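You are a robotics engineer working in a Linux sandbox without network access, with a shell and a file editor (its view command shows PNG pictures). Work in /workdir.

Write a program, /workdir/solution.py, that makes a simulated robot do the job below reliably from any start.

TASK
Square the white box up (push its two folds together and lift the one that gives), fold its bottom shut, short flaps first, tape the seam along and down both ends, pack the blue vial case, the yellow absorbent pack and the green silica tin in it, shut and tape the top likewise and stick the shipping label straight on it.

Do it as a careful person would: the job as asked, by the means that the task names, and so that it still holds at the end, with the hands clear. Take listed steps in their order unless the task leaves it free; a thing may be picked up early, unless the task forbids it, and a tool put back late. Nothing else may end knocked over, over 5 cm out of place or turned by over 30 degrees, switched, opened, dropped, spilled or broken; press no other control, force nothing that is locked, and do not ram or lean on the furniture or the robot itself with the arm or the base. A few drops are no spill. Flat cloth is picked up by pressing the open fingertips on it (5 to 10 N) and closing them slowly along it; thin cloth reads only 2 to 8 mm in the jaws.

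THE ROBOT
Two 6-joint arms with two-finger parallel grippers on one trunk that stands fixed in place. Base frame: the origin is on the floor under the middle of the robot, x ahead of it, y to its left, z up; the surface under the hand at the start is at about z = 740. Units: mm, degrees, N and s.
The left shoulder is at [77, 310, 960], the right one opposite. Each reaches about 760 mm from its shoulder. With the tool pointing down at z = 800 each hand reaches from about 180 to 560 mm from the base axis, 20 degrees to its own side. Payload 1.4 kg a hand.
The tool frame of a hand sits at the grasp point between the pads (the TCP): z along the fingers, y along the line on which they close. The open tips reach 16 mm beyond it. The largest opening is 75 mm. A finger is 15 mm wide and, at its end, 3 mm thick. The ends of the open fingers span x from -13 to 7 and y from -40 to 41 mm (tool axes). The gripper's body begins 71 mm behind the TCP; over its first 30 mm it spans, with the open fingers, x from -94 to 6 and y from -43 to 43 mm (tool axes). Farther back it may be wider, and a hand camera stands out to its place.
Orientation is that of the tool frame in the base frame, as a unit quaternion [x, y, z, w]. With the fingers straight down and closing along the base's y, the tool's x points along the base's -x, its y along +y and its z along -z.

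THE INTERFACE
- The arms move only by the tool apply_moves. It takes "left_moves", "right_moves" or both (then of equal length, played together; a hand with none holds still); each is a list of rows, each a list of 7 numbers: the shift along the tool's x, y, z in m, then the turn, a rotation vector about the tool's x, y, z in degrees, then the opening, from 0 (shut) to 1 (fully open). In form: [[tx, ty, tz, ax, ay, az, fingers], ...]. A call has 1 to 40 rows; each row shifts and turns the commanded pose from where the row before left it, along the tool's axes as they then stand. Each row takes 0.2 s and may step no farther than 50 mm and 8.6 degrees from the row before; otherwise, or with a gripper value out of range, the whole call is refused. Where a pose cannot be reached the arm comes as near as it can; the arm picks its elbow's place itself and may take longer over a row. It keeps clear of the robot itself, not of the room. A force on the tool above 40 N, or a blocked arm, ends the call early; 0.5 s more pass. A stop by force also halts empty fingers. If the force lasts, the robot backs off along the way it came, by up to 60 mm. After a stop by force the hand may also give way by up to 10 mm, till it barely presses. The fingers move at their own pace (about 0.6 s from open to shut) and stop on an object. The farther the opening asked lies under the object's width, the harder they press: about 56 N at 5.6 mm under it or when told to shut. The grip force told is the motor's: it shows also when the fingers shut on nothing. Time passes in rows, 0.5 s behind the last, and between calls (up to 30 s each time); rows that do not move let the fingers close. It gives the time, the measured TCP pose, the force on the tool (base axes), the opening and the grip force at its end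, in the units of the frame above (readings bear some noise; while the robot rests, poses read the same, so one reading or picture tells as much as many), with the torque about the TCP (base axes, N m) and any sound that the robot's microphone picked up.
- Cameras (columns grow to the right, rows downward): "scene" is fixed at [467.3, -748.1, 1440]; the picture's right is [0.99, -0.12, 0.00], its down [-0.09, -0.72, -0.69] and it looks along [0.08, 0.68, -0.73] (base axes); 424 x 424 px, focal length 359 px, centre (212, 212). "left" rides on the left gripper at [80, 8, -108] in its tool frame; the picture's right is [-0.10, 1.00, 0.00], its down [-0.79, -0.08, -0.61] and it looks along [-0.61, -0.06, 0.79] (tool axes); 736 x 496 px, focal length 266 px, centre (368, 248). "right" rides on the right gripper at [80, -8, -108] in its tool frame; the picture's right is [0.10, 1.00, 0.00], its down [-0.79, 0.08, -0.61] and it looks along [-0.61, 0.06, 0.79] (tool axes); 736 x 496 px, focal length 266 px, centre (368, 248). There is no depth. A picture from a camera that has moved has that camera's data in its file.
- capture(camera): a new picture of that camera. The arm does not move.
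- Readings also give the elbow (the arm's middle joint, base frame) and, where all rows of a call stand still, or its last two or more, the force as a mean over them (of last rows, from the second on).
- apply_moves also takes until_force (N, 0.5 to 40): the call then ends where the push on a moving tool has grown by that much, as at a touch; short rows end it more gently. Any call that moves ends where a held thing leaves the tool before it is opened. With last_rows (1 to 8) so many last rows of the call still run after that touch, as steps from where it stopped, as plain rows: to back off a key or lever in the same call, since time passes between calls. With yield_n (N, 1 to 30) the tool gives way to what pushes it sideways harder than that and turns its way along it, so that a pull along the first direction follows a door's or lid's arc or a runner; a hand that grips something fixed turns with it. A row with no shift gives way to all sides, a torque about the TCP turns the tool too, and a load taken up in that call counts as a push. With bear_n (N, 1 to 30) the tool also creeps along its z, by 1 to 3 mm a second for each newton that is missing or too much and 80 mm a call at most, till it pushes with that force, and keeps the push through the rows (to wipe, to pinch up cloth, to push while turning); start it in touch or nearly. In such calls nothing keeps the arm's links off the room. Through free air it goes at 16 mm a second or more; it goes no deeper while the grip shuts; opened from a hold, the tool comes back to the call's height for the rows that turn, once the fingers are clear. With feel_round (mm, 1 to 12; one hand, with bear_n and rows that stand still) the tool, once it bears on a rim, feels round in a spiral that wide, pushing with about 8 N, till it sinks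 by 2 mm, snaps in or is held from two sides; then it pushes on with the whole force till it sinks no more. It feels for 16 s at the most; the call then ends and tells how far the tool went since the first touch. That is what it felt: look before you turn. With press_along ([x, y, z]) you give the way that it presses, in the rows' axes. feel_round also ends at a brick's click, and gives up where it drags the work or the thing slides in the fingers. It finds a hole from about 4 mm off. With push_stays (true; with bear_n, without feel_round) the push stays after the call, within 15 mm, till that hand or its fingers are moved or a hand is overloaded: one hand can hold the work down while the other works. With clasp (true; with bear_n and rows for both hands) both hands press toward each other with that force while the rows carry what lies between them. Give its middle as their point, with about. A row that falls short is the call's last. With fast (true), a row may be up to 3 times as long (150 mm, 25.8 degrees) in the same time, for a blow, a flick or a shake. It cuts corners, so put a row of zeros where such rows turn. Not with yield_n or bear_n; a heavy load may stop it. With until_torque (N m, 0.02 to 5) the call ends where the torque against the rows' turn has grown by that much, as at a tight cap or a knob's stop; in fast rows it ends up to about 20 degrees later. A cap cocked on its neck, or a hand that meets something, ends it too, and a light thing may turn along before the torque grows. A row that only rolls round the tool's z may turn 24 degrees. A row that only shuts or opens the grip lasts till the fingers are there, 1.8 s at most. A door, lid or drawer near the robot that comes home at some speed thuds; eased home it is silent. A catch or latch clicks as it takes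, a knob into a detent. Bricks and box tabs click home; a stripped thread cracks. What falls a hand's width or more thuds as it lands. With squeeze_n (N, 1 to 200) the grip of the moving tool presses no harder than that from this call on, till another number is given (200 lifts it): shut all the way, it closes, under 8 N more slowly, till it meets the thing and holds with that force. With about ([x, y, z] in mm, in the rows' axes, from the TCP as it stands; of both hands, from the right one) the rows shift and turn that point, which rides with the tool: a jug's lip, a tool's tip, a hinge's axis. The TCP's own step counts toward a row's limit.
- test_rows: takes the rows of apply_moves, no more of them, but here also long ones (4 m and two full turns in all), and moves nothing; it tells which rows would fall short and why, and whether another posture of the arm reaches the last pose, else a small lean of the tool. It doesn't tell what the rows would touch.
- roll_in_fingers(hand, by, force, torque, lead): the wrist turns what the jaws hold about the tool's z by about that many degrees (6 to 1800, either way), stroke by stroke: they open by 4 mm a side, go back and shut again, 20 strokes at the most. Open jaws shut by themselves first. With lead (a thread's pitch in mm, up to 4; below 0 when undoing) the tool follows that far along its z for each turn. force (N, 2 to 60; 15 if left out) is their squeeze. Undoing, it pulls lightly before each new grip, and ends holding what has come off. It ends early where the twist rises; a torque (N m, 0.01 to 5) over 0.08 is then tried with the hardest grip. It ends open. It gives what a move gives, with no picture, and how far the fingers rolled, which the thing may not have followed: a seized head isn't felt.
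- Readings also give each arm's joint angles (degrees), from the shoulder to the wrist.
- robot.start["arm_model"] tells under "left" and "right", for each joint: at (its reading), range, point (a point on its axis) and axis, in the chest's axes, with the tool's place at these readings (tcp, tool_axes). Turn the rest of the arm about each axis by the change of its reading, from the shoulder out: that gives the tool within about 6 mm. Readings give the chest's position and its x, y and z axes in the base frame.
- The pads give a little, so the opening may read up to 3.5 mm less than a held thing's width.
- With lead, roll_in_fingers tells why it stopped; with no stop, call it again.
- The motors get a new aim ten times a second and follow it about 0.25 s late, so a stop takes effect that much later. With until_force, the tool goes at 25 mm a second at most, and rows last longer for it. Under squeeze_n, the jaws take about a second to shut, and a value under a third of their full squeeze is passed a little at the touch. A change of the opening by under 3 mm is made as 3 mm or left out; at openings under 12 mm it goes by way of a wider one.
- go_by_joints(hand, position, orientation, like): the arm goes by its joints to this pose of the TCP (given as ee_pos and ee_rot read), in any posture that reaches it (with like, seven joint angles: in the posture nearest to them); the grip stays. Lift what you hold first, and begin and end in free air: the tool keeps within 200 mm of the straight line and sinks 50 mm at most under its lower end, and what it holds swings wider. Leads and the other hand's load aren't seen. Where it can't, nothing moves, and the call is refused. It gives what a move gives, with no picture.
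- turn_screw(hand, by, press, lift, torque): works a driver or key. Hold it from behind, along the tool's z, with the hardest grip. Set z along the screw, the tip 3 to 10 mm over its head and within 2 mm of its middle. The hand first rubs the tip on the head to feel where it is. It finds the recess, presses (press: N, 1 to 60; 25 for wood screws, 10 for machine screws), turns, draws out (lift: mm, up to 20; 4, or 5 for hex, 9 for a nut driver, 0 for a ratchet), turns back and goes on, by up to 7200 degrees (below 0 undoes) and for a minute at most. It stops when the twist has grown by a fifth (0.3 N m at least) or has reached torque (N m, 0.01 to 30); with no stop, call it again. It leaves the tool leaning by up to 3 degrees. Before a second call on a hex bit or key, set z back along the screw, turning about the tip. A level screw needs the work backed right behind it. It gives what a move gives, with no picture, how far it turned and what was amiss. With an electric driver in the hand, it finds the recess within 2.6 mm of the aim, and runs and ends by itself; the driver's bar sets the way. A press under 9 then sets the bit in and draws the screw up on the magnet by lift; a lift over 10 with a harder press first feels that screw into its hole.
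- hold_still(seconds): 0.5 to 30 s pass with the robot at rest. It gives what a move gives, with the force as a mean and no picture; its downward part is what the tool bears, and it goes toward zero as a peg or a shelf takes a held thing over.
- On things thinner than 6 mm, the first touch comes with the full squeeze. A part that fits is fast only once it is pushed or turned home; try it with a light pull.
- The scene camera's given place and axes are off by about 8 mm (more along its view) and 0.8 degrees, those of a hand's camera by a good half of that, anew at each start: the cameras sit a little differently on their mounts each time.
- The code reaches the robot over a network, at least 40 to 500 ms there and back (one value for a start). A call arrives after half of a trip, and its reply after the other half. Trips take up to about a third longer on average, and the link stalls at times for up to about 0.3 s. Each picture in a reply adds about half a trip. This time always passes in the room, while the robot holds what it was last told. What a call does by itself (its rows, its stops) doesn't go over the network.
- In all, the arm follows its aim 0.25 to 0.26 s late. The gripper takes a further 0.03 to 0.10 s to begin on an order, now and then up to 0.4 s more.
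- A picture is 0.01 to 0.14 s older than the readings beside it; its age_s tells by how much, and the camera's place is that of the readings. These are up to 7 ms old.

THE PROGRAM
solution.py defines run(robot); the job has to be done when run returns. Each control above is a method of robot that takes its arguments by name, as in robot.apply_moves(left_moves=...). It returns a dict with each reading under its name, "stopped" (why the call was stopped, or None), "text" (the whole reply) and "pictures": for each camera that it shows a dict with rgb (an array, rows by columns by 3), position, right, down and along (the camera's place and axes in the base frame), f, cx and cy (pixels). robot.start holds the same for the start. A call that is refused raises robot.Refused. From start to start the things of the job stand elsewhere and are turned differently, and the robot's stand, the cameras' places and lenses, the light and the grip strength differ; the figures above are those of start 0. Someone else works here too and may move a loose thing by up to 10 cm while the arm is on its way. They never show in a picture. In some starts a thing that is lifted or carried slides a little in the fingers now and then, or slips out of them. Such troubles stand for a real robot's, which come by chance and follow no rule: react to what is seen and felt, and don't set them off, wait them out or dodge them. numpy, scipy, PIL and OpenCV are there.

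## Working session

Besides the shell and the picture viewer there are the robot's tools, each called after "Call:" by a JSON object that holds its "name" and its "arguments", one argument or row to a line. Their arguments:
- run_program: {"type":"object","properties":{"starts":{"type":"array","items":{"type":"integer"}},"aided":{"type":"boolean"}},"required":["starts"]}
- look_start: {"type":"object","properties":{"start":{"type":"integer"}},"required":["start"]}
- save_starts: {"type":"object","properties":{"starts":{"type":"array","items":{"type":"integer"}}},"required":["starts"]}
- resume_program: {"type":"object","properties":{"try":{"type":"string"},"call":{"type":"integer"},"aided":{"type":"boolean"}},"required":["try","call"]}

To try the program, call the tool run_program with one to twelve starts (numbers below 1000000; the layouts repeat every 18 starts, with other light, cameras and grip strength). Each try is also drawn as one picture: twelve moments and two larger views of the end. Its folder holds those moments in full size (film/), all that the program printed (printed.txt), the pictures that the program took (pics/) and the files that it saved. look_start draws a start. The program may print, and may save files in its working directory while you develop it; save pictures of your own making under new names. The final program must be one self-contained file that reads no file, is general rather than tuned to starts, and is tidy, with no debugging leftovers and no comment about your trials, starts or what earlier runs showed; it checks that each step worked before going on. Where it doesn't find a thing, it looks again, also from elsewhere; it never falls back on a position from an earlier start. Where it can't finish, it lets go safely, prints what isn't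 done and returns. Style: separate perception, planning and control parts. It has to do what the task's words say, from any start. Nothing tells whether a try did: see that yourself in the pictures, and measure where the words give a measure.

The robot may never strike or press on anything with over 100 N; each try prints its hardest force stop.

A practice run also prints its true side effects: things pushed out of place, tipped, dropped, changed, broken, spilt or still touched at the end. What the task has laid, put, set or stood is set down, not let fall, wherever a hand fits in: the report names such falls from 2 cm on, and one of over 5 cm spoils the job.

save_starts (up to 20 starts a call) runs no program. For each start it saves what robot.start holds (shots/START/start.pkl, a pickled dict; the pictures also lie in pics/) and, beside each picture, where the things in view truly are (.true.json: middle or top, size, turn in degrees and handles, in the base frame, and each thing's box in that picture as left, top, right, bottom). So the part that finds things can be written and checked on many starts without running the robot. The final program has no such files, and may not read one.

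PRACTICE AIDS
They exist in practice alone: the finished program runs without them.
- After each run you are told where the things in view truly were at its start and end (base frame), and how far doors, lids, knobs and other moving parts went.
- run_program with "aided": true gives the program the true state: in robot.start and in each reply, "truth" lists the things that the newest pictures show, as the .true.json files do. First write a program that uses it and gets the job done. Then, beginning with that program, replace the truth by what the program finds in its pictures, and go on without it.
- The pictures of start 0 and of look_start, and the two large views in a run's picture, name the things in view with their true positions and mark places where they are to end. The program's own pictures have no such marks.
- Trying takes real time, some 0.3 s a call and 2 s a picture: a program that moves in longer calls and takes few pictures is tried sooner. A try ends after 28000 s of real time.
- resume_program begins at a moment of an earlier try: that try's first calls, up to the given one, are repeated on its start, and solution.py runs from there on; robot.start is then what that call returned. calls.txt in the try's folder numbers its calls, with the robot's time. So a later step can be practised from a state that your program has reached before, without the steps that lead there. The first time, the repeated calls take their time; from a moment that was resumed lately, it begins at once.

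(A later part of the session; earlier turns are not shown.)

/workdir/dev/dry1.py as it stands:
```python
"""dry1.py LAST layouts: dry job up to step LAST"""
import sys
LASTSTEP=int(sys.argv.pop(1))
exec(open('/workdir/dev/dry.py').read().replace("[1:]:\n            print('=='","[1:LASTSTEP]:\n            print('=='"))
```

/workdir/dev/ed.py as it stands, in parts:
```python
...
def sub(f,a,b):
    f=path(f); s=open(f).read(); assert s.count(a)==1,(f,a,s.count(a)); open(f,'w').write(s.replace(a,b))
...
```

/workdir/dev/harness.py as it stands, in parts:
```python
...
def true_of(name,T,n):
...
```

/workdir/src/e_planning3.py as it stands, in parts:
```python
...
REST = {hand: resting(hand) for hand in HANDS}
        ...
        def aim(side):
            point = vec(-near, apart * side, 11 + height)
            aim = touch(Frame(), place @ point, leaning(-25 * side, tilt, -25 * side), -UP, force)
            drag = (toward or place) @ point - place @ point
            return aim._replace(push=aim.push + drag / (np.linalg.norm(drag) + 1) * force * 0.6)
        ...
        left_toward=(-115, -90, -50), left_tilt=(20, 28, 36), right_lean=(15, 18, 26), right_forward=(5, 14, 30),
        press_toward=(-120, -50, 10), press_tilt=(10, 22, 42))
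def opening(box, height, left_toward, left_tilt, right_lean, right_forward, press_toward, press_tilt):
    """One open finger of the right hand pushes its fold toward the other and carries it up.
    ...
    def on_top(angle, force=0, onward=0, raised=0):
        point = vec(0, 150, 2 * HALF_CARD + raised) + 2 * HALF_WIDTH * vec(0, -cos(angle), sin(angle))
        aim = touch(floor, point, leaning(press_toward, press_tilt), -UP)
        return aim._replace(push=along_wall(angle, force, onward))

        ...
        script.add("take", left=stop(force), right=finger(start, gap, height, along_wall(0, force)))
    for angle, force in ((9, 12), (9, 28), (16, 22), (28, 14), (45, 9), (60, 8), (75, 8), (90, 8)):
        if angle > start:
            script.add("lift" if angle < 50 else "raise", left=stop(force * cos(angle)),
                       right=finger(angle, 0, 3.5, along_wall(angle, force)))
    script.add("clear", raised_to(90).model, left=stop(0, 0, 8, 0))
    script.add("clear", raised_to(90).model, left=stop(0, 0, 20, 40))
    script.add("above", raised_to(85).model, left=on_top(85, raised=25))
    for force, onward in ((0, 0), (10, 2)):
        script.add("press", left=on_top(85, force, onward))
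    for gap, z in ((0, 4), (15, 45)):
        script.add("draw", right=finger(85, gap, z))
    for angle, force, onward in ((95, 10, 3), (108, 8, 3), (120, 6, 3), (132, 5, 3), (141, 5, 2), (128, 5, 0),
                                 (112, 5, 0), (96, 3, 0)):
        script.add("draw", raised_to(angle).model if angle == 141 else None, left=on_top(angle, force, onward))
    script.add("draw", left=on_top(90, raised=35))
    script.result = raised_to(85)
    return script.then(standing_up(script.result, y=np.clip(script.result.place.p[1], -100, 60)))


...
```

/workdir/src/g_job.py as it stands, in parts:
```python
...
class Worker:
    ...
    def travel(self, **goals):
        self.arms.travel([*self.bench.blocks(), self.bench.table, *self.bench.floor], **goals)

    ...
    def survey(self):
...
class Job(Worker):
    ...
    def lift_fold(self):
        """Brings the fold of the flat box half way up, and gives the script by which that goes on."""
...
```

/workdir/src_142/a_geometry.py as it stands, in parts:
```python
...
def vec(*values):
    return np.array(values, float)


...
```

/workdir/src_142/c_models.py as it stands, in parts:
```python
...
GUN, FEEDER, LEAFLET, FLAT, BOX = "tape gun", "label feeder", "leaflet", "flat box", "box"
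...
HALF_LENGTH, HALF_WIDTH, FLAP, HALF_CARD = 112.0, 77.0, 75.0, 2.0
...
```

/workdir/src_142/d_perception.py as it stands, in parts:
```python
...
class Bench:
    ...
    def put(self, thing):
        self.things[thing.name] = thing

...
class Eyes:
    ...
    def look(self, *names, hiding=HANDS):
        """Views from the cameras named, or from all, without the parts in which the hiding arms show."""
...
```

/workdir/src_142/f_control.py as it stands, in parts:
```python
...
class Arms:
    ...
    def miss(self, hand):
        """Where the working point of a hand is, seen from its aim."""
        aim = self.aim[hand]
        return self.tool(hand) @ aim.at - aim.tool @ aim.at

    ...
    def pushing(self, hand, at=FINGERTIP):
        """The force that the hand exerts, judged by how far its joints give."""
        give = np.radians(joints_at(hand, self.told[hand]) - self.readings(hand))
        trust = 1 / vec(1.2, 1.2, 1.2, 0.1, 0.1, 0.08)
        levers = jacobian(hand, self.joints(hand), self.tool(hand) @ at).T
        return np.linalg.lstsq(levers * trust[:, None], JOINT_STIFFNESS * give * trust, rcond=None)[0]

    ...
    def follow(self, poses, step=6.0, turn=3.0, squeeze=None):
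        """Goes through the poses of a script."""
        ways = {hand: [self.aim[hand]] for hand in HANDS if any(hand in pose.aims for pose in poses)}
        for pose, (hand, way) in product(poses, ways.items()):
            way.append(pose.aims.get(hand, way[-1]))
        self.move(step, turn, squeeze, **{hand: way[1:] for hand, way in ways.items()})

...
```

```bash
cd /workdir; cat src/f_control.py
```

```text
# ======================================================================================
# Control
# ======================================================================================

# What a hand carries: the thing as it lay, and the tool's frame in that of the thing.
Load = namedtuple("Load", "thing grasp")


class Arms:
    """Moves both arms by true poses of their tools, allowing for their soft, offset joints."""

    def __init__(self, robot):
        self.robot, self.reply = robot, robot.start
        self.offsets = {hand: np.zeros(6) for hand in HANDS}
        self.load, self.heard = dict.fromkeys(HANDS), ""
        self.aim = {hand: Aim(self.tool(hand), 1.0) for hand in HANDS}
        self.told = {hand: tool_at(hand, self.readings(hand)) for hand in HANDS}

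    # --- readings ---

    def readings(self, hand):
        j, side = self.reply[hand + "_joint angles"], -SIDE[hand]
        return vec(side * j[0], j[1], j[3], j[4], side * (j[5] - 90), side * j[6])

    def joints(self, hand):
        return self.readings(hand) + self.offsets[hand]

    def tool(self, hand):
        return tool_at(hand, self.joints(hand))

    def width(self, hand):
        return self.reply[hand + "_grip_width"]

    def miss(self, hand):
        """Where the working point of a hand is, seen from its aim."""
        aim = self.aim[hand]
        return self.tool(hand) @ aim.at - aim.tool @ aim.at

    def lag(self, hand):
        return np.linalg.norm(self.miss(hand))

    def borne(self):
        """The upward force on both hands together, as the motors tell it."""
        return sum(self.reply[hand + "_force"][2] for hand in HANDS)

    def pushing(self, hand, at=FINGERTIP):
        """The force that the hand exerts, judged by how far its joints give."""
        give = np.radians(joints_at(hand, self.told[hand]) - self.readings(hand))
        trust = 1 / vec(1.2, 1.2, 1.2, 0.1, 0.1, 0.08)
        levers = jacobian(hand, self.joints(hand), self.tool(hand) @ at).T
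        return np.linalg.lstsq(levers * trust[:, None], JOINT_STIFFNESS * give * trust, rcond=None)[0]

    def shape(self, hand, q=None, grip=None):
        q = self.joints(hand) if q is None else q
        shape = arm_shape(hand, q, self.width(hand) / FULL_OPENING if grip is None else grip)
        if self.load[hand]:
            thing, grasp = self.load[hand]
            shape = balls(shape, carried(tool_at(hand, q) @ grasp.inverse, bulk(thing.form)))
        return shape

    def shape_and_shadow(self, hand, q, grip):
        """The arm's shape, with a ball on the floor under the middle of what it carries."""
        shape = self.shape(hand, q, grip)
        if self.load[hand]:
            shape = balls(shape, ((tool_at(hand, q) @ self.load[hand].grasp.inverse).p * vec(1, 1, 0), 15))
        return shape

    def recalibrate(self, offsets):
        self.offsets = offsets
        for hand in HANDS:
            q = joints_at(hand, self.told[hand]) + offsets[hand]
            self.aim[hand] = Aim(tool_at(hand, q), self.aim[hand].grip)

    def anchor(self, *hands):
        """Makes the robot's own idea of the commanded pose the same as the one kept here, as the two drift apart."""
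        for hand in hands:
            told = self.told[hand]
            with suppress(Trouble):
                self._call(self.robot.go_by_joints, hand=hand, position=told.p.tolist(),
                           orientation=Rotation.from_matrix(told.R).as_quat().tolist(),
                           like=list(self.reply[hand + "_joint angles"]))

    def relax(self, *hands):
        """Makes the hands aim for where they are, or for just short of it if that is at the end of their reach."""
        for hand in hands:
            told = eased(eased(self.joints(hand)) - self.offsets[hand])
            self.aim[hand] = Aim(tool_at(hand, told + self.offsets[hand]), self.aim[hand].grip)
            self.told[hand] = tool_at(hand, told)
        self.anchor(*hands)

    # --- moves ---

    def move(self, step=30.0, turn=6.0, squeeze=None, **ways):
        """Leads each named hand straight through its aims, in step with the other one."""
        ways = {hand: [as_aim(aim) for aim in (way if isinstance(way, list) else [way])]
                for hand, way in ways.items()}
        tracks = {hand: [self.aim[hand]] for hand in ways}
        for k in range(max(map(len, ways.values()))):
            legs = {hand: (tracks[hand][-1], way[min(k, len(way) - 1)]) for hand, way in ways.items()}
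            count = max(rows_needed(a, b, step, turn) for a, b in legs.values())
            for hand, (a, b) in legs.items():
                tracks[hand] += [between(a, b, (i + 1) / count) for i in range(count)]
        self._play({hand: track[1:] for hand, track in tracks.items()}, {"squeeze_n": squeeze} if squeeze else {})

    def follow(self, poses, step=6.0, turn=3.0, squeeze=None):
        """Goes through the poses of a script."""
        ways = {hand: [self.aim[hand]] for hand in HANDS if any(hand in pose.aims for pose in poses)}
        for pose, (hand, way) in product(poses, ways.items()):
            way.append(pose.aims.get(hand, way[-1]))
        self.move(step, turn, squeeze, **{hand: way[1:] for hand, way in ways.items()})

    def grip(self, squeeze=200, **grips):
        self.move(squeeze=squeeze, **{hand: [self.aim[hand]._replace(grip=grip)] * 2
                                      for hand, grip in grips.items()})

    def withdraw(self, hand):
        """Lets go of whatever is in the fingers, and draws the hand back as far as its joints allow."""
        self.grip(**{hand: min(self.width(hand) + 14, FULL_OPENING) / FULL_OPENING})
        tool = self.aim[hand].tool
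        for away in (tool.backed(80), tool.backed(40).raised(40), tool.raised(50), tool.backed(30)):
            if joint_margin(joints_at(hand, away)) > 3:
                self.move(8, **{hand: away})
                return

    def travel(self, blocks, **goals):
        """Takes each named hand to its aim through free air."""
        goals = {hand: as_aim(goal) for hand, goal in goals.items()}
        goals = {hand: between(self.aim[hand], goal, 1.0) for hand, goal in goals.items()}
        routes = self._routes(blocks, goals)
        for stage in [routes] if self._fit_together(routes, goals) else [[r] for r in routes]:
            self.move(45, 7.5, **{hand: self._aims_along(hand, way, goals[hand].grip, blocks) for hand, way in stage})

    def _aims_along(self, hand, way, grip, blocks):
        """The fingers keep their opening until there is room for the new one."""
        passed = [joints_at(hand, self.aim[hand].tool), *way][:len(way) - 1]
        cramped = list(takewhile(lambda q: gaps(self.shape(hand, q, grip), blocks).min() < TRAVEL_GAP / 2, passed))
        return [Aim(tool_at(hand, q), None if k < len(cramped) else grip) for k, q in enumerate(way)]

    def _routes(self, blocks, goals):
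        """The ways of the hands, in an order in which they can be gone one after the other."""
        failure = None
        for order in (list(goals), list(goals)[::-1])[:len(goals)]:
            at, routes = {hand: joints_at(hand, self.aim[hand].tool) for hand in HANDS}, []
            try:
                for hand in order:
                    goal, other = joints_at(hand, goals[hand].tool), OTHER[hand]
                    if joint_margin(goal) < 0:
                        raise Trouble(f"the {hand} hand cannot reach its goal")
                    shape_at = partial(self.shape_and_shadow, hand, grip=goals[hand].grip)
                    route = Route(hand, self.offsets[hand], shape_at, blocks,
                                  guarded(other, at[other], self.shape(other, at[other])), at[hand], goal)
                    if route.ends[1][1] < -3:
                        raise Trouble(f"the {hand} hand has no room at its goal")
                    way = route.find()
                    routes.append((hand, np.vstack([joint_line(a, b, 6) for a, b in zip(way, way[1:])])))
                    at[hand] = goal
                return routes
            except Trouble as trouble:
                failure = trouble
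        raise failure

    def _fit_together(self, routes, goals):
        if len(routes) < 2:
            return True
        apart = []
        for k in range(max(len(way) for _, way in routes)):
            at = {hand: way[min(k, len(way) - 1)] for hand, way in routes}
            shapes = [guarded(hand, q, self.shape(hand, q, goals[hand].grip)) for hand, q in at.items()]
            apart.append(gap_between(*shapes))
        return min(apart) >= min(2 * TRAVEL_GAP, apart[0], apart[-1])

    def _command(self, hand, aim):
        """The pose to tell the robot for an aim."""
        burden = 0.0
        if self.load[hand]:
            thing, grasp = self.load[hand]
            burden = jacobian(hand, joints_at(hand, aim.tool), (aim.tool @ grasp.inverse).p)[2] * thing.holding.weight
        q = told_joints(hand, aim, self.offsets[hand], burden)
        if joint_margin(q) < 0:
            raise Trouble(f"the {hand} hand cannot reach {aim.tool.p.round()}")
        return tool_at(hand, q)

    def _play(self, tracks, options):
        commands = {hand: [self.told[hand]] + [self._command(hand, aim) for aim in track]
                    for hand, track in tracks.items()}
        count, self.heard = len(next(iter(tracks.values()))), ""
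        for first in range(0, count, 40):
            part = range(first, min(first + 40, count))
            rows = {hand + "_moves": [row(*commands[hand][k:k + 2], tracks[hand][k].grip) for k in part]
                    for hand in tracks}
            self._call(self.robot.apply_moves, **rows, **options)
            for hand in tracks:
                self.aim[hand], self.told[hand] = tracks[hand][part[-1]], commands[hand][part[-1] + 1]
            self.heard += str(self.reply.get("heard") or "")
            stopped = self.reply["stopped"]
            if stopped or "out of reach" in self.reply["text"]:
                self.relax(*tracks)
                raise Trouble(f"a move was stopped: {stopped}" if stopped else "an arm fell short of its aim")

    def _call(self, control, **arguments):
        try:
            self.reply = control(**arguments)
        except self.robot.Refused as refusal:
            raise Trouble(f"the robot refused a move: {refusal}") from refusal


def as_aim(goal):
    return goal if isinstance(goal, Aim) else Aim(goal)


def rows_needed(a, b, step, turn):
    distance, angle = a.tool.apart(b.tool)
    return int(max(1, np.ceil(max(distance / step, angle / turn, np.linalg.norm(b.push - a.push) / 3))))


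def between(a, b, share):
    return Aim(a.tool.toward(b.tool, share), a.grip if b.grip is None else b.grip,
               a.push + (b.push - a.push) * share, a.at + (b.at - a.at) * share)


def row(before, after, grip):
    change = before.inverse @ after
    return [*(change.p / 1000).tolist(), *turn_of(change.R).tolist(), float(grip)]
```

```bash
cd /workdir; cat dev/mk.py; cat dev/harness.py 2>/dev/null | head -120; ls dev
```

```text
"""mk.py [FIRST [LAST]] [-s run/tag] [-x extra.py] [-raw] [-final]"""
import sys,glob,base64,zlib,pickle,re
A=sys.argv[1:]; src=''.join(open(f).read() for f in sorted(glob.glob('/workdir/src/[a-y]_*.py')))
def opt(k):
    if k in A: i=A.index(k); v=A[i+1]; del A[i:i+2]; return v
st,ex=opt('-s'),opt('-x'); N=[int(a) for a in A if a.isdigit()]
if '-final' not in A:
    S=None
    if st:
        r,tag=st.split('/'); d=glob.glob(f'/workdir/runs/{r}*')[0]
        if tag[0]=='l':
            exec(open('/workdir/dev/lib.py').read()); o=loads(open(f'{d}/look{int(tag[1:]):03d}.pkl','rb').read(),Proxy.__new__(Proxy)); b=dumps((o['n'],o['job']))
        else: b=open(f'{d}/cp_{tag}.pkl','rb').read()
        S=base64.b64encode(zlib.compress(b)).decode()
        print(d.split('/')[-1],re.findall(rf'== {tag} call \d+',open(glob.glob(d+'/log.txt')[0] if glob.glob(d+'/log.txt') else d+'/printed.txt').read()))
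    src+=open('/workdir/dev/harness.py').read()+f'STATE={S!r}\nFIRST={N[0] if N else 0}\nLAST={N[1] if len(N)>1 else 99}\nRAW={"-raw" in A}\nEXTRA={(open(ex).read() if ex else None)!r}\n'
open('/workdir/solution.py','w').write(src); compile(src,'solution.py','exec')


# ---- development harness ----
import pickle,sys,types,time,base64,io,traceback,zlib
np.set_printoptions(precision=1,suppress=True,linewidth=200)
class Proxy:
    def __init__(s,robot,n=0): s.robot=robot; s.n=n; s.start=robot.start; s.Refused=robot.Refused; s.truth={}; s.clock=0
    def __getattr__(s,name):
        f=getattr(s.robot,name)
        def call(**k):
            s.n+=1; o=f(**k); t=o.get('truth') or []; t=t['things'] if isinstance(t,dict) else t
            s.clock=o.get('clock',s.clock)
            if name=='capture':
                for x in t: s.truth[x['name']]=dict(x,n=s.n)
            if o.get('heard') or o.get('stopped'): print(f'  [{s.n}] heard',o.get('heard'),'stopped',o.get('stopped'))
            odd=[l for l in o.get('text','').split('\n') if l and not l.startswith(("stops so far",'left_','right_','clock','chest','truth','heard','left joints','right joints','stopped'))] if name!='capture' else []
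            if odd: print(f'  [{s.n}] TEXT',' '.join(odd)[:300])
            return o
        return call
def _new(c): return object.__new__(c)
class _P(pickle.Pickler):
    def persistent_id(s,o):
        if isinstance(o,Proxy): return 'robot'
        if isinstance(o,(type,types.FunctionType)) and globals().get(o.__name__) is o and o.__module__==__name__: return o.__name__
    def reducer_override(s,o):
        if isinstance(o,Thing): return type(o),tuple(getattr(o,f) for f in o.__dataclass_fields__)
        if isinstance(o,(Load,Aim,Block,Balls)): return type(o),tuple(o)
        if isinstance(o,Frame): return Frame,(o.p,o.R)
        if isinstance(o,(Job,Eyes,Bench)): return _new,(type(o),),o.__dict__
        if isinstance(o,Arms): return _new,(Arms,),{**o.__dict__,'reply':{k:v for k,v in o.reply.items() if k not in('pictures','truth')}}
        return NotImplemented
class _U(pickle.Unpickler):
    robot=None
    def persistent_load(s,i): return s.robot if i=='robot' else thing_at if i=='Thing' else (lambda *a:Load(*a[:2])) if i=='Load' else globals()[i]
def dumps(o): b=io.BytesIO(); _P(b).dump(o); return b.getvalue()
def loads(b,robot=None): u=_U(io.BytesIO(b)); u.robot=robot; return u.load()
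def wrap(angle,period=360): return (angle+period/2)%period-period/2
def f3(p): return f'({p.p[0]:.0f},{p.p[1]:.0f},{p.yaw:.0f})'
def show(t): return f3(t.place)+' SIDE'*getattr(t,'on_side',0)+(f' tip{t.tip:.0f} lean{t.lean:.0f} {np.round(t.flaps).astype(int).tolist()}'.replace(', ',',') if t.name==BOX else '')
def true_of(name,T,n):
    T={k:v for k,v in T.items() if v['n']>n-4}; V=np.array
    if name in (BOX,FLAT):
        if 'white box' not in T: return ''
        if name==FLAT: return f3(level(*T['white box']['centre'][:2],T['white box']['yaw']+90)@Frame((0,-75,0)))
        W={k:T['white box %s wall'%k] for k in ('right','back','left') if 'white box %s wall'%k in T}; F=V(T['white box']['centre'],float)
        if not W: return 'no wall'
        z=-unit(next(iter(W.values()))['axis'])
        if 'back' in W: e=unit(V(W['back']['pivot'],float)-W['back']['centre']); c=(F+W['back']['centre'])/2
        elif 'right' in W: e=unit(V(W['right']['pivot'])-F); c=F+W['right']['centre']-W['right']['pivot']
        else: h=V(W['left']['pivot'],float)-W['left']['centre']; c=F+h; e=unit(F+2*h-W['left']['pivot'])
        fl=' '.join(f"{k.split()[2][0]}{k.split()[3][0]}{v.get('now',0):.0f}" for k,v in T.items() if k.endswith('flap') and abs(v.get('now',0))>3)
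        return f"({c[0]:.0f},{c[1]:.0f},{bearing(e[1],e[0])%180:.0f}) z{c[2]:.0f} tip{np.degrees(np.arccos(z[2])):.0f} wall{next(iter(W.values())).get('now',0):.0f} {fl}"
    k={GUN:'red tape gun',LEAFLET:'box leaflet'}.get(name,name)
    if k not in T: return ''
    f=level(*T[k]['centre'][:2],T[k]['yaw']+90*(name==FEEDER))
    return f3(f@Frame((37.5,8.5,0)) if name==GUN else f)+f" z{T[k]['centre'][2]:.0f}"
COL='marg1 tab1 body1 fing1 marg2 tab2 body2 fing2 arms held edge'.split()
def why(pl,script,lim=3):
    own,oth=pl.shortfalls(script); names=[n for n,r in script.items() for _ in r]; o=[]
    for j in range(own.shape[1]):
        i=own[:,j].argmax()
        if own[i,j]>lim: o.append(f'{COL[j]}@{names[i]}{i}={own[i,j]:.0f}')
    for j in range(oth.shape[1]):
        i=oth[:,j].argmax()
        if oth[i,j]>lim and pl.names[j] not in ITEM_SIZE: o.append(f'{pl.names[j][-6:]}/{i%4}@{names[i//4]}{i//4}={oth[i,j]:.0f}')
    return ' '.join(o)
WHY_SHIFT=False; R_=None; LOOKS={}
def instrument():
    find,plan,look=Bench.find,Planner.plan,Eyes.look
    def find2(s,name,views,others=()):
        t=time.process_time(); was=s.things.get(name); ok=find(s,name,views,others)
        if R_.n>45 or not ok: print(f'  [{R_.n}] {name[-6:]}',show(s.things[name]) if ok else 'NOT FOUND, guess '+(show(was) if was else ''),'T',true_of(name,R_.truth,R_.n),f'{time.process_time()-t:.0f}s')
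        return ok
    def plan2(s,rec,*mv):
        t=time.process_time(); w=rec.write
        while hasattr(w,'func'): w=w.func
        try: p=plan(s,rec,*mv)
        except Trouble:
            p=s._tune(rec,rec.station,ITEM_SIZE); print(' FAIL',w.__name__,f3(p.place or s.thing.place),why(s,p.script)); raise
        if p.place and WHY_SHIFT: h=s._tune(rec,None,ITEM_SIZE); print('   here',f3(s.thing.place),why(s,h.script))
        print(f' {w.__name__}','->'+f3(p.place) if p.place else '',f'w{p.worst:.1f} {time.process_time()-t:.0f}s',[k[-4:] for k in p.in_the_way] or '',why(s,p.script)); return p
    def look2(s,*names,**k):
        vs=look(s,*names,**k)
        if s.scene is not None:
            d=dict(n=R_.n,job=JOB,views=[(v.name,{**v.picture,'rgb':cv2.imencode('.jpg',v.rgb,[1,97])[1]},v.camera,cv2.imencode('.png',v.free)[1],v.white) for v in vs],things=dict(JOB.things),truth=dict(R_.truth),tools={h:s.arms.tool(h) for h in HANDS},load=dict(s.arms.load),bench=(JOB.bench.near,JOB.bench.right,JOB.bench.left))
            open(f'look{R_.n:03d}.pkl','wb').write(dumps(d))
        return vs
    play=Arms._play
    def play2(s,tracks,options):
        try: return play(s,tracks,options)
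        finally:
            f=sys._getframe(2)
            while f.f_code.co_name in('follow','grip','travel','move'): f=f.f_back
            o=f'{R_.n} {f.f_code.co_name} {len(next(iter(tracks.values())))}r'
            for h in tracks:
                a=tracks[h][-1]; t=s.tool(h); o+=f" | {h[0]} at {(a.tool@a.at).round().astype(int)} off {t@a.at-a.tool@a.at} {t.apart(a.tool)[1]:.0f}d ask {a.push.round().astype(int)} push {s.pushing(h,a.at).round().astype(int)} F {np.round(s.reply[h+'_force']).astype(int)} w {s.width(h):.1f}"
            open('moves.txt','a').write(' '.join(o.split()).replace('[ ','[')+'\n')
    Arms._play=play2
    rec=Job.recover
    def logged(name):
        f=globals()[name]
        def g(*a): r=f(*a); print(f'  [{R_.n}]',name,r); return r
        globals()[name]=g
    logged('slide_in_jaws'); logged('fit_across')
    def rec2(s): checkpoint(f'r{R_.n}'); return rec(s)
    Job.recover=rec2
    Bench.find,Planner.plan,Eyes.look=find2,plan2,look2
def checkpoint(tag):
    open(f'cp_{tag}.pkl','wb').write(dumps((R_.n,JOB))); print(f'== {tag} call {R_.n} t={R_.clock:.0f}',flush=True)
def snap(tag=''):
    JOB.eyes.look(); print(f'  [{R_.n}] {tag}',true_of(BOX,R_.truth,R_.n))
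def run(robot):
    global R_,JOB
    R_=Proxy(robot); instrument()
    import builtins
    def say(*a,**k):
        t=' '.join(map(str,a)); open('log.txt','a').write(t+'\n')
        if EXTRA or t.startswith(('A try','ERR',' FAIL','Giving','END')): builtins.print((f'[{R_.n}] ' if not EXTRA else '')+t[:230],flush=True)
    globals()['print']=say
    if STATE: R_.n,JOB=loads(zlib.decompress(base64.b64decode(STATE)),R_)
bench1.pkl
bench13.pkl
bench14.pkl
bench4.pkl
bench8.pkl
boxlib.py
cal_test.py
calba.py
calba2.py
calba3.py
calfit.py
calfree.pkl
calmatch.pkl
calposes.pkl
cam.py
camerr.py
collect.py
crop.py
dry.py
dry1.py
drystubs.py
dryx.py
e1.py
e10.py
e11.py
e2.py
e3.py
e4.py
e5.py
e6.py
e7.py
e8.py
e9.py
ed.py
ends.py
endsheet.py
fake.py
feet.py
fitkin.py
flapcurves.py
flapcurves0.pkl
flapcurves1.pkl
flapdata.pkl
flapdata.py
geo.py
graze.py
gunlib.py
gunortho.py
harness.py
kin.py
last
layouts.pkl
layouts.py
lib.py
lib0.py
lint.py
m.py
mem.py
memlog.sh
mk
mk.py
ortho.py
pick_poses.py
rel.py
reloc.py
search1.py
search2.py
search3.py
sheet.py
shifts.py
slides.py
stiff.py
stow.py
t.py
t1.py
t10.py
t11.py
t12.py
t13.py
t14.py
t15.py
t16.py
t2.py
t3.py
t4.py
t5.py
t6.py
t7.py
t8.py
t9.py
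tapes.py
top.py
tp.py
truecams.pkl
two.py
view.py
vl.py
win.py
x0.py
x1.py
x2.py
x3.py
```

```bash
cd /workdir; grep -n "square_up\|lift_fold" runs/147_start77/moves.txt | cut -c1-260; echo;  grep -n "square_up\|lift_fold" runs/147_start84/moves.txt | cut -c1-260; echo;  grep -n "square_up\|lift_fold" runs/147_start123/moves.txt | cut -c1-260; echo; grep -n "square_up\|lift_fold" runs/142_start123/moves.txt | cut -c1-260 | head -12; echo;  grep -n "square_up" runs/142_start1[01]*/moves.txt runs/142_start122/moves.txt runs/142_start140/moves.txt| cut -c1-260
```

```text
16:50 lift_fold 12r | l at [420 185 743] off [-0.9 1.5 -0.4] 1d ask [0 0 -6] push [0 -1 -7] F [-1 0 5] w 0.0 | r at [528 -192 741] off [0.1 -1.7 0.8] 1d ask [0 0 -4] push [1 1 -6] F [-3 0 5] w 74.9
17:51 lift_fold 13r | l at [420 185 743] off [-1.5 -2.6 0.9] 1d ask [3 -10 -6] push [3 -9 -6] F [-6 7 4] w 0.0 | r at [522 -171 752] off [-2.9 6.3 -0.1] 1d ask [-3 10 0] push [-2 8 2] F [3 -6 -1] w 75.0
18:52 lift_fold 29r | l at [420 185 743] off [-1.5 -1.8 0.3] 0d ask [2 -6 -6] push [2 -5 -5] F [1 6 6] w 0.0 | r at [510 -129 850] off [-1.3 -2. -5.8] 1d ask [-2 6 -6] push [-2 5 0] F [5 -6 1] w 75.0
19:53 square_up 35r | l at [414 204 783] off [1.1 -2.1 -1.2] 1d ask [0 0 0] push [-1 3 5] F [2 0 -1] w 0.0 | r at [480 -27 893] off [1.1 -9. 0.5] 2d ask [0 0 -8] push [0 4 -11] F [-3 -4 11] w 74.9
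20:54 square_up 8r | l at [437 139 925] off [1.8 -2.4 0.5] 0d ask [0 0 0] push [0 0 0] F [2 0 1] w 0.0
21:55 square_up 9r | l at [433 138 897] off [-2.2 0.7 -1.8] 1d ask [-1 3 -10] push [-1 2 -8] F [-4 0 13] w 0.0
22:57 square_up 68r | l at [429 151 933] off [0.9 -0.9 -0.8] 0d ask [0 0 0] push [0 0 2] F [-4 2 -2] w 0.0 | r at [488 -54 934] off [1.6 0.8 0.1] 0d ask [0 0 0] push [0 0 0] F [1 1 1] w 75.0
23:58 square_up 14r | l at [319 222 984] off [0.8 -0.2 -0.5] 1d ask [0 0 0] push [-1 0 2] F [1 -1 1] w 74.9 | r at [319 -222 984] off [0.3 1.2 -0.3] 1d ask [0 0 0] push [0 -1 2] F [2 2 2] w 75.0

16:50 lift_fold 12r | l at [444 -2 743] off [-2.7 1. -1. ] 0d ask [0 0 -6] push [0 0 -6] F [0 1 10] w 0.0 | r at [580 -369 741] off [-0.7 -0.6 0.7] 0d ask [0 0 -4] push [0 0 -5] F [4 -2 9] w 74.8
17:51 lift_fold 13r | l at [444 -2 743] off [-2.9 -2.4 0.5] 1d ask [3 -9 -6] push [4 -9 -6] F [-6 11 8] w 0.0 | r at [573 -349 752] off [-6.6 8.4 -0.2] 2d ask [-3 9 0] push [-2 8 0] F [-4 -4 0] w 75.1
18:52 lift_fold 29r | l at [444 -2 743] off [-1.7 -2.8 0.9] 1d ask [2 -6 -6] push [2 -5 -5] F [-4 6 5] w 0.0 | r at [558 -308 850] off [-2.8 -2. -7.5] 1d ask [-2 6 -6] push [-2 5 1] F [0 -5 0] w 75.1
19:53 square_up 35r | l at [437 17 783] off [0.7 -0.6 -0.1] 0d ask [0 0 0] push [0 1 1] F [2 -2 -2] w 0.0 | r at [521 -208 894] off [4.3 -12.6 -1.7] 3d ask [0 0 -8] push [0 4 -8] F [3 -3 11] w 75.1
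20:54 square_up 10r | l at [465 -48 925] off [1.4 -1.7 -0.2] 1d ask [0 0 0] push [-1 1 1] F [-4 5 -2] w 0.0
21:55 square_up 9r | l at [461 -47 897] off [-3.6 2.9 -2.9] 1d ask [-1 3 -10] push [0 2 -9] F [2 -2 11] w 0.0
22:57 square_up 68r | l at [457 -35 933] off [2. -0.8 0.5] 0d ask [0 0 0] push [0 0 0] F [-3 4 -2] w 0.0 | r at [530 -234 934] off [1.4 -0.4 1.7] 0d ask [0 0 0] push [0 1 -2] F [-3 1 -1] w 75.1
23:58 square_up 12r | l at [319 222 984] off [-0.7 -0.2 -1.1] 1d ask [0 0 0] push [-1 0 2] F [2 -1 1] w 74.5 | r at [319 -222 984] off [-0.2 0.6 -0.2] 1d ask [0 0 0] push [0 0 0] F [1 0 1] w 75.1

16:50 lift_fold 12r | l at [454 181 743] off [-1.6 0.4 -0.8] 0d ask [0 0 -6] push [0 0 -5] F [2 1 10] w 0.0 | r at [573 -193 741] off [-1.8 -1. 0.2] 0d ask [0 0 -4] push [1 1 -5] F [3 0 7] w 74.6
17:51 lift_fold 13r | l at [454 181 743] off [-1.6 -2.9 0.4] 1d ask [3 -10 -6] push [4 -8 -5] F [-6 8 6] w 0.0 | r at [566 -172 752] off [-4.1 6.5 -0. ] 1d ask [-3 10 0] push [-2 8 0] F [5 -6 -1] w 74.9
18:52 lift_fold 29r | l at [454 181 743] off [-0.6 -1.5 0.3] 0d ask [2 -6 -6] push [2 -5 -5] F [0 4 7] w 0.0 | r at [553 -130 850] off [-5.5 -2.6 -6.5] 2d ask [-2 6 -6] push [-2 6 -1] F [7 -4 2] w 74.9
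19:53 square_up 35r | l at [448 200 783] off [0.1 -2.9 -1.3] 0d ask [0 0 0] push [-1 3 5] F [1 0 -2] w 0.0 | r at [521 -29 894] off [-3. -13.1 -1.4] 3d ask [0 0 -8] push [1 4 -10] F [1 -3 12] w 74.6
20:54 square_up 8r | l at [472 134 925] off [-1.6 -1.5 0.7] 1d ask [0 0 0] push [1 0 -1] F [-4 2 -2] w 0.0
21:55 square_up 9r | l at [468 135 897] off [-3. 1.6 -2. ] 1d ask [-1 3 -10] push [-1 3 -9] F [2 -1 14] w 0.0
22:57 square_up 68r | l at [464 147 933] off [2.2 -1. 0.1] 0d ask [0 0 0] push [-1 1 1] F [-1 1 -1] w 0.0 | r at [529 -55 934] off [-0.5 0.7 0.6] 0d ask [0 0 0] push [0 0 -1] F [0 0 0] w 74.6
23:58 square_up 15r | l at [319 222 984] off [2.8 -2.2 0.7] 0d ask [0 0 0] push [-2 1 3] F [0 0 0] w 74.6 | r at [319 -222 984] off [-1.7 0.5 -0.9] 1d ask [0 0 0] push [0 0 1] F [3 2 2] w 74.6

16:50 lift_fold 12r | l at [450 176 743] off [-2. 1.6 -0.7] 1d ask [0 0 -6] push [1 -2 -8] F [-1 0 6] w 0.0 | r at [599 -187 741] off [-1.3 -0.5 0.8] 0d ask [0 0 -4] push [0 0 -5] F [-1 -1 10] w 74.4
17:51 lift_fold 13r | l at [450 176 743] off [-2.6 -1.8 0.3] 1d ask [4 -9 -6] push [4 -9 -6] F [-4 10 8] w 0.0 | r at [590 -166 752] off [-3.7 6.6 -1.3] 1d ask [-4 9 0] push [-4 7 2] F [9 -7 -2] w 74.9
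18:52 lift_fold 29r | l at [450 176 743] off [-1.6 -1.5 0.7] 1d ask [2 -6 -6] push [3 -6 -7] F [0 4 4] w 0.0 | r at [574 -126 850] off [-3.1 -4.7 -8.2] 2d ask [-2 6 -6] push [-4 5 0] F [9 -6 2] w 74.9
19:53 square_up 35r | l at [443 195 783] off [0.2 0.7 -1.7] 0d ask [0 0 0] push [-1 2 3] F [1 -1 -2] w 0.0 | r at [534 -27 894] off [1.3 -11.2 -1.3] 3d ask [0 0 -8] push [-1 3 -9] F [-3 -4 12] w 74.6
20:54 square_up 10r | l at [319 222 984] off [1.4 -0. 0.6] 1d ask [0 0 0] push [-1 1 0] F [2 1 2] w 74.6
21:55 square_up 7r | r at [519 8 888] off [-3.1 -16. -14.6] 4d ask [1 -2 -8] push [-1 -1 2] F [5 2 2] w 74.6
44:103 square_up 26r | l at [412 277 743] off [-0.7 -1.6 0.3] 0d ask [2 -6 -6] push [2 -5 -5] F [2 5 4] w 0.0 | r at [527 -28 850] off [-14.2 8.3 -7.4] 4d ask [-2 6 -6] push [-1 0 2] F [4 0 -2] w 74.6
45:104 square_up 35r | l at [405 296 783] off [-1.7 1.7 -2.1] 1d ask [0 0 0] push [0 0 2] F [0 0 -2] w 0.0 | r at [490 71 894] off [-5.7 -13.4 -15.1] 4d ask [0 0 -8] push [-1 1 0] F [-4 -4 -1] w 74.6
46:105 square_up 12r | l at [319 222 984] off [-0.5 0.7 -1. ] 0d ask [0 0 0] push [-1 1 2] F [1 1 -1] w 74.9
47:106 square_up 7r | r at [476 108 888] off [-4.8 -18.6 -16. ] 5d ask [1 -2 -8] push [0 0 -1] F [-5 -4 -1] w 74.6

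runs/142_start104/moves.txt:19:53 square_up 35r | l at [504 28 783] off [-0.1 -1.7 -2.2] 0d ask [0 0 0] push [0 2 3] F [6 -3 -2] w 0.0 | r at [501 -212 894] off [-2.9 -13.1 -1.6] 3d ask [0 0 -8] push [1 4 -9] F [-3 -3 10] w 75.2
runs/142_start104/moves.txt:20:54 square_up 15r | l at [319 222 984] off [1.9 -1.8 1.4] 0d ask [0 0 0] push [0 0 0] F [2 -1 2] w 75.2
runs/142_start104/moves.txt:21:55 square_up 7r | r at [502 -173 888] off [-1.7 -1.2 0.6] 0d ask [0 -2 -8] push [0 -2 -9] F [-3 0 10] w 74.4
runs/142_start104/moves.txt:22:57 square_up 48r | r at [501 -228 933] off [0.1 -1. -1.7] 1d ask [0 0 0] push [-1 0 2] F [-2 0 -2] w 75.2
runs/142_start105/moves.txt:49:119 square_up 35r | l at [401 227 783] off [-0.5 -0.1 -1.1] 0d ask [0 0 0] push [-1 1 3] F [0 0 -2] w 0.0 | r at [455 -7 894] off [-1.1 -15. -1.4] 4d ask [0 0 -8] push [1 4 -10] F [-4 -5 10] w 74.8
runs/142_start105/moves.txt:50:120 square_up 11r | l at [319 222 984] off [1.8 -0.3 1.7] 0d ask [0 0 0] push [1 0 -2] F [-1 -1 -1] w 75.0
runs/142_start105/moves.txt:51:121 square_up 7r | r at [446 31 888] off [-1.5 -4.2 0.7] 1d ask [0 -2 -8] push [1 -1 -10] F [-5 -1 10] w 74.3
runs/142_start105/moves.txt:52:123 square_up 48r | r at [459 -22 933] off [0.9 0.3 -1.6] 0d ask [0 0 0] push [-1 0 2] F [0 0 -1] w 74.6
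runs/142_start110/moves.txt:36:74 square_up 35r | l at [430 104 783] off [-1.6 -2.3 -1.6] 0d ask [0 0 0] push [0 3 5] F [2 -1 -1] w 0.0 | r at [516 -120 894] off [2.4 -15.3 -1.2] 3d ask [0 0 -8] push [0 4 -10] F [3 -4 13] w 75.0
runs/142_start110/moves.txt:37:75 square_up 14r | l at [319 222 984] off [-2.3 -1.5 -0. ] 1d ask [0 0 0] push [1 0 -2] F [2 0 2] w 75.0
runs/142_start110/moves.txt:38:76 square_up 7r | r at [502 -83 888] off [-2.3 -2.9 2.4] 0d ask [1 -2 -8] push [1 -1 -11] F [0 2 13] w 74.4
runs/142_start110/moves.txt:39:78 square_up 48r | r at [522 -134 933] off [-0.3 -0.9 2.1] 0d ask [0 0 0] push [0 1 -3] F [-5 -1 -1] w 75.0
runs/142_start122/moves.txt:19:53 square_up 35r | l at [494 22 783] off [-0.2 -1.2 -1.4] 0d ask [0 0 0] push [-1 2 3] F [4 -2 -2] w 0.0 | r at [497 -218 894] off [-2.3 -12.8 -1.1] 3d ask [0 0 -8] push [1 4 -9] F [-1 -4 10] w 74.9
runs/142_start122/moves.txt:20:54 square_up 17r | l at [319 222 984] off [-1.1 0.6 -0.4] 1d ask [0 0 0] push [1 0 -1] F [2 0 3] w 74.9
runs/142_start122/moves.txt:21:55 square_up 7r | r at [497 -179 888] off [-1.6 -6.4 1.7] 1d ask [0 -2 -8] push [1 0 -11] F [0 1 10] w 74.6
runs/142_start122/moves.txt:22:57 square_up 48r | r at [497 -234 933] off [-1.1 -1. 1. ] 1d ask [0 0 0] push [0 1 -2] F [-1 0 -1] w 74.9
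runs/142_start140/moves.txt:20:59 square_up 35r | l at [501 20 783] off [-0.5 -3. -2.7] 0d ask [0 0 0] push [0 3 4] F [3 -2 -2] w 0.0 | r at [500 -220 894] off [-1.6 -12.8 -1.1] 3d ask [0 0 -8] push [1 4 -9] F [-2 -3 10] w 74.5
runs/142_start140/moves.txt:21:60 square_up 18r | l at [319 222 984] off [0.4 -1.1 -1.3] 1d ask [0 0 0] push [-2 1 4] F [2 0 2] w 74.9
runs/142_start140/moves.txt:22:61 square_up 7r | r at [500 -181 888] off [-1. -3.6 0.8] 1d ask [0 -2 -8] push [0 -1 -10] F [-4 0 10] w 73.8
runs/142_start140/moves.txt:23:63 square_up 48r | r at [500 -235 933] off [0.4 -1.9 0.2] 1d ask [0 0 0] push [0 1 -1] F [-2 1 -1] w 74.5
```

```bash
cd /workdir; export OMP_NUM_THREADS=1; cat > dev/t.py <<'E'
from ed import *
sub('e_planning3.py','''        press_toward=(-120, -50, 10), press_tilt=(10, 22, 42))
def opening(box, height, left_toward, left_tilt, right_lean, right_forward, press_toward, press_tilt):''','''        press_at=(45, 65, 90), press_toward=(-120, -70, 10), press_tilt=(10, 26, 42))
def opening(box, height, left_toward, left_tilt, right_lean, right_forward, press_at, press_toward, press_tilt):''')
sub('e_planning3.py','point = vec(0, 150, 2 * HALF_CARD + raised)','point = vec(0, press_at, 2 * HALF_CARD + raised)')
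sub('e_planning3.py','for force, onward in ((0, 0), (10, 2)):','for force, onward in ((0, 0), (12, 3)):')
sub('e_planning3.py','''((95, 10, 3), (108, 8, 3), (120, 6, 3), (132, 5, 3), (141, 5, 2), (128, 5, 0),
                                 (112, 5, 0), (96, 3, 0))''','''((95, 12, 4), (108, 10, 4), (120, 8, 4), (132, 6, 4), (141, 6, 4), (128, 4, 1),
                                 (112, 4, 0), (96, 2, 0))''')
E
PYTHONPATH=dev python dev/t.py;  (time python dev/dry1.py 2 r130_start68 r130_start69 r130_start70 r130_start71 r130_start72 r130_start73 r130_start74 r130_start75 r130_start76 > v/d1.txt 2>&1) & (python dev/dry1.py 2 r130_start77 r132_start78 r132_start79 r132_start80 r132_start81 r132_start82 r132_start83 r132_start84 r132_start85 > v/d2.txt 2>&1); wait; cat v/d1.txt v/d2.txt | cut -c1-200 | grep "opening\|DONE\|FAIL\|try"
```

```text
 opening ->(491,-201,6) w3.4 16s  marg2@then30=3
 opening  w3.4 1s  marg2@then30=3
DONE r130_start68 20 63 18
 opening ->(511,-2,19) w2.8 25s  
 opening  w2.8 1s  
DONE r130_start69 20 63 27
 opening  w2.8 3s ['pack', ' tin'] 
 opening  w2.8 1s [' tin'] 
 opening  w2.8 0s  
DONE r130_start70 37 87 5
 opening ->(453,-115,18) w3.5 14s  marg2@then30=3 xtures/0@then30=3
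 opening  w3.5 0s  marg2@then30=3 xtures/0@then30=3
DONE r130_start71 20 61 15
 opening  w3.1 3s ['case'] xtures/0@then30=3
 opening  w3.1 0s  xtures/0@then30=3
DONE r130_start72 25 72 4
 opening  w2.6 2s ['pack'] 
 opening  w2.6 0s  
DONE r130_start73 25 68 3
 opening  w2.9 3s ['case'] 
 opening  w2.9 1s  
DONE r130_start74 25 70 4
 opening  w2.9 3s ['case'] 
 opening  w2.9 0s  
DONE r130_start75 25 68 4
 opening ->(485,-113,-9) w2.9 25s ['pack'] 
 opening ->(500,-117,-6) w2.9 6s  
 opening  w2.9 1s  
DONE r130_start76 32 83 34
 opening ->(450,-72,11) w3.2 40s [' tin'] xtures/0@then30=3
 opening ->(452,4,14) w3.2 8s  xtures/0@then30=3
 opening  w3.2 0s  xtures/0@then30=3
DONE r130_start77 32 79 50
 opening ->(472,-92,-8) w2.9 16s  
 opening  w2.9 1s ['case'] 
 FAIL setting_aside (597,172,14) feeder/0@take2=9
 opening  w2.9 1s ['case'] 
 opening  w2.9 0s  
DONE r132_start78 38 90 28
 opening ->(465,-51,12) w3.0 40s [' tin'] xtures/0@then30=3
 opening ->(483,-70,-8) w3.2 11s  feeder/0@clear14=3
 opening  w3.1 1s  feeder/0@clear14=3
DONE r132_start79 32 80 54
 opening ->(511,-115,-4) w2.7 7s  
 opening  w2.7 0s  
DONE r132_start80 20 64 8
 opening  w2.8 2s ['case', 'pack'] 
 opening  w2.8 1s ['pack'] 
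 opening  w2.8 0s  
DONE r132_start81 37 82 4
 opening  w2.6 2s ['pack'] 
 opening  w2.6 0s  
DONE r132_start82 25 68 3
 opening ->(461,70,1) w3.8 17s  marg1@then30=4 xtures/0@then30=3
 opening  w3.8 0s  marg1@then30=4 xtures/0@then30=3
DONE r132_start83 20 62 18
 opening ->(521,-173,-7) w3.5 12s  pe gun/1@sound1=3 feeder/0@clear14=3
 opening  w3.5 1s  feeder/0@clear14=3
DONE r132_start84 20 63 14
 opening ->(498,66,20) w2.9 10s  
 opening  w2.9 0s  
DONE r132_start85 20 63 12
real	1m54.353s
user	1m52.885s
sys	0m0.259s
```

```bash
cd /workdir; sed -n 120,140p dev/harness.py; cat > dev/x4.py <<'E'
job=JOB
if not job.things: job.survey()
script=job.lift_fold(); job.bench.put(script.result)
def tb(tag):
    job.eyes.look('scene'); T=R_.truth; print(tag,true_of(BOX,T,R_.n),'miss',job.arms.miss('left'),'push',job.arms.pushing('left',job.arms.aim['left'].at))
job.arms.follow(script['raise'],5); tb('raised')
job.arms.follow(script['clear'],5); tb('cleared')
job.travel(left=script["above"][0].aims["left"])
job.arms.follow(script['press'],6); tb('pressed')
D=script['draw']
job.arms.follow(D[:2],6); tb('right off')
job.arms.follow(D[2:5],6); tb('120')
job.arms.follow(D[5:7],6); tb('141')
job.arms.follow(D[7:],6); tb('off')
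job.travel(**REST); tb('rest')
E
python dev/mk.py 0 0 -x dev/x4.py
```

```text
    if STATE: R_.n,JOB=loads(zlib.decompress(base64.b64decode(STATE)),R_)
    else: JOB=Job(R_)
    job=JOB
    JOB.__dict__.setdefault('movable',set(ITEM_SIZE))
    if isinstance(JOB.packed,set): JOB.packed={k:Item(k,Frame()) for k in JOB.packed}
    try:
        if EXTRA: exec(EXTRA,globals(),) 
        for k,(what,step) in enumerate(job.steps()):
            if FIRST<=k<LAST:
                checkpoint(k); print('  ',what)
                job.persist(step) if hasattr(job,'persist') and not RAW else step()
        checkpoint(min(LAST,99)); print('END',f'cpu {time.process_time():.0f}')
    except Exception:
        e=sys.exc_info(); print('ERR',repr(e[1])[:200],[f'{f.name}:{f.lineno}' for f in traceback.extract_tb(e[2])][1:]); checkpoint('err')
```

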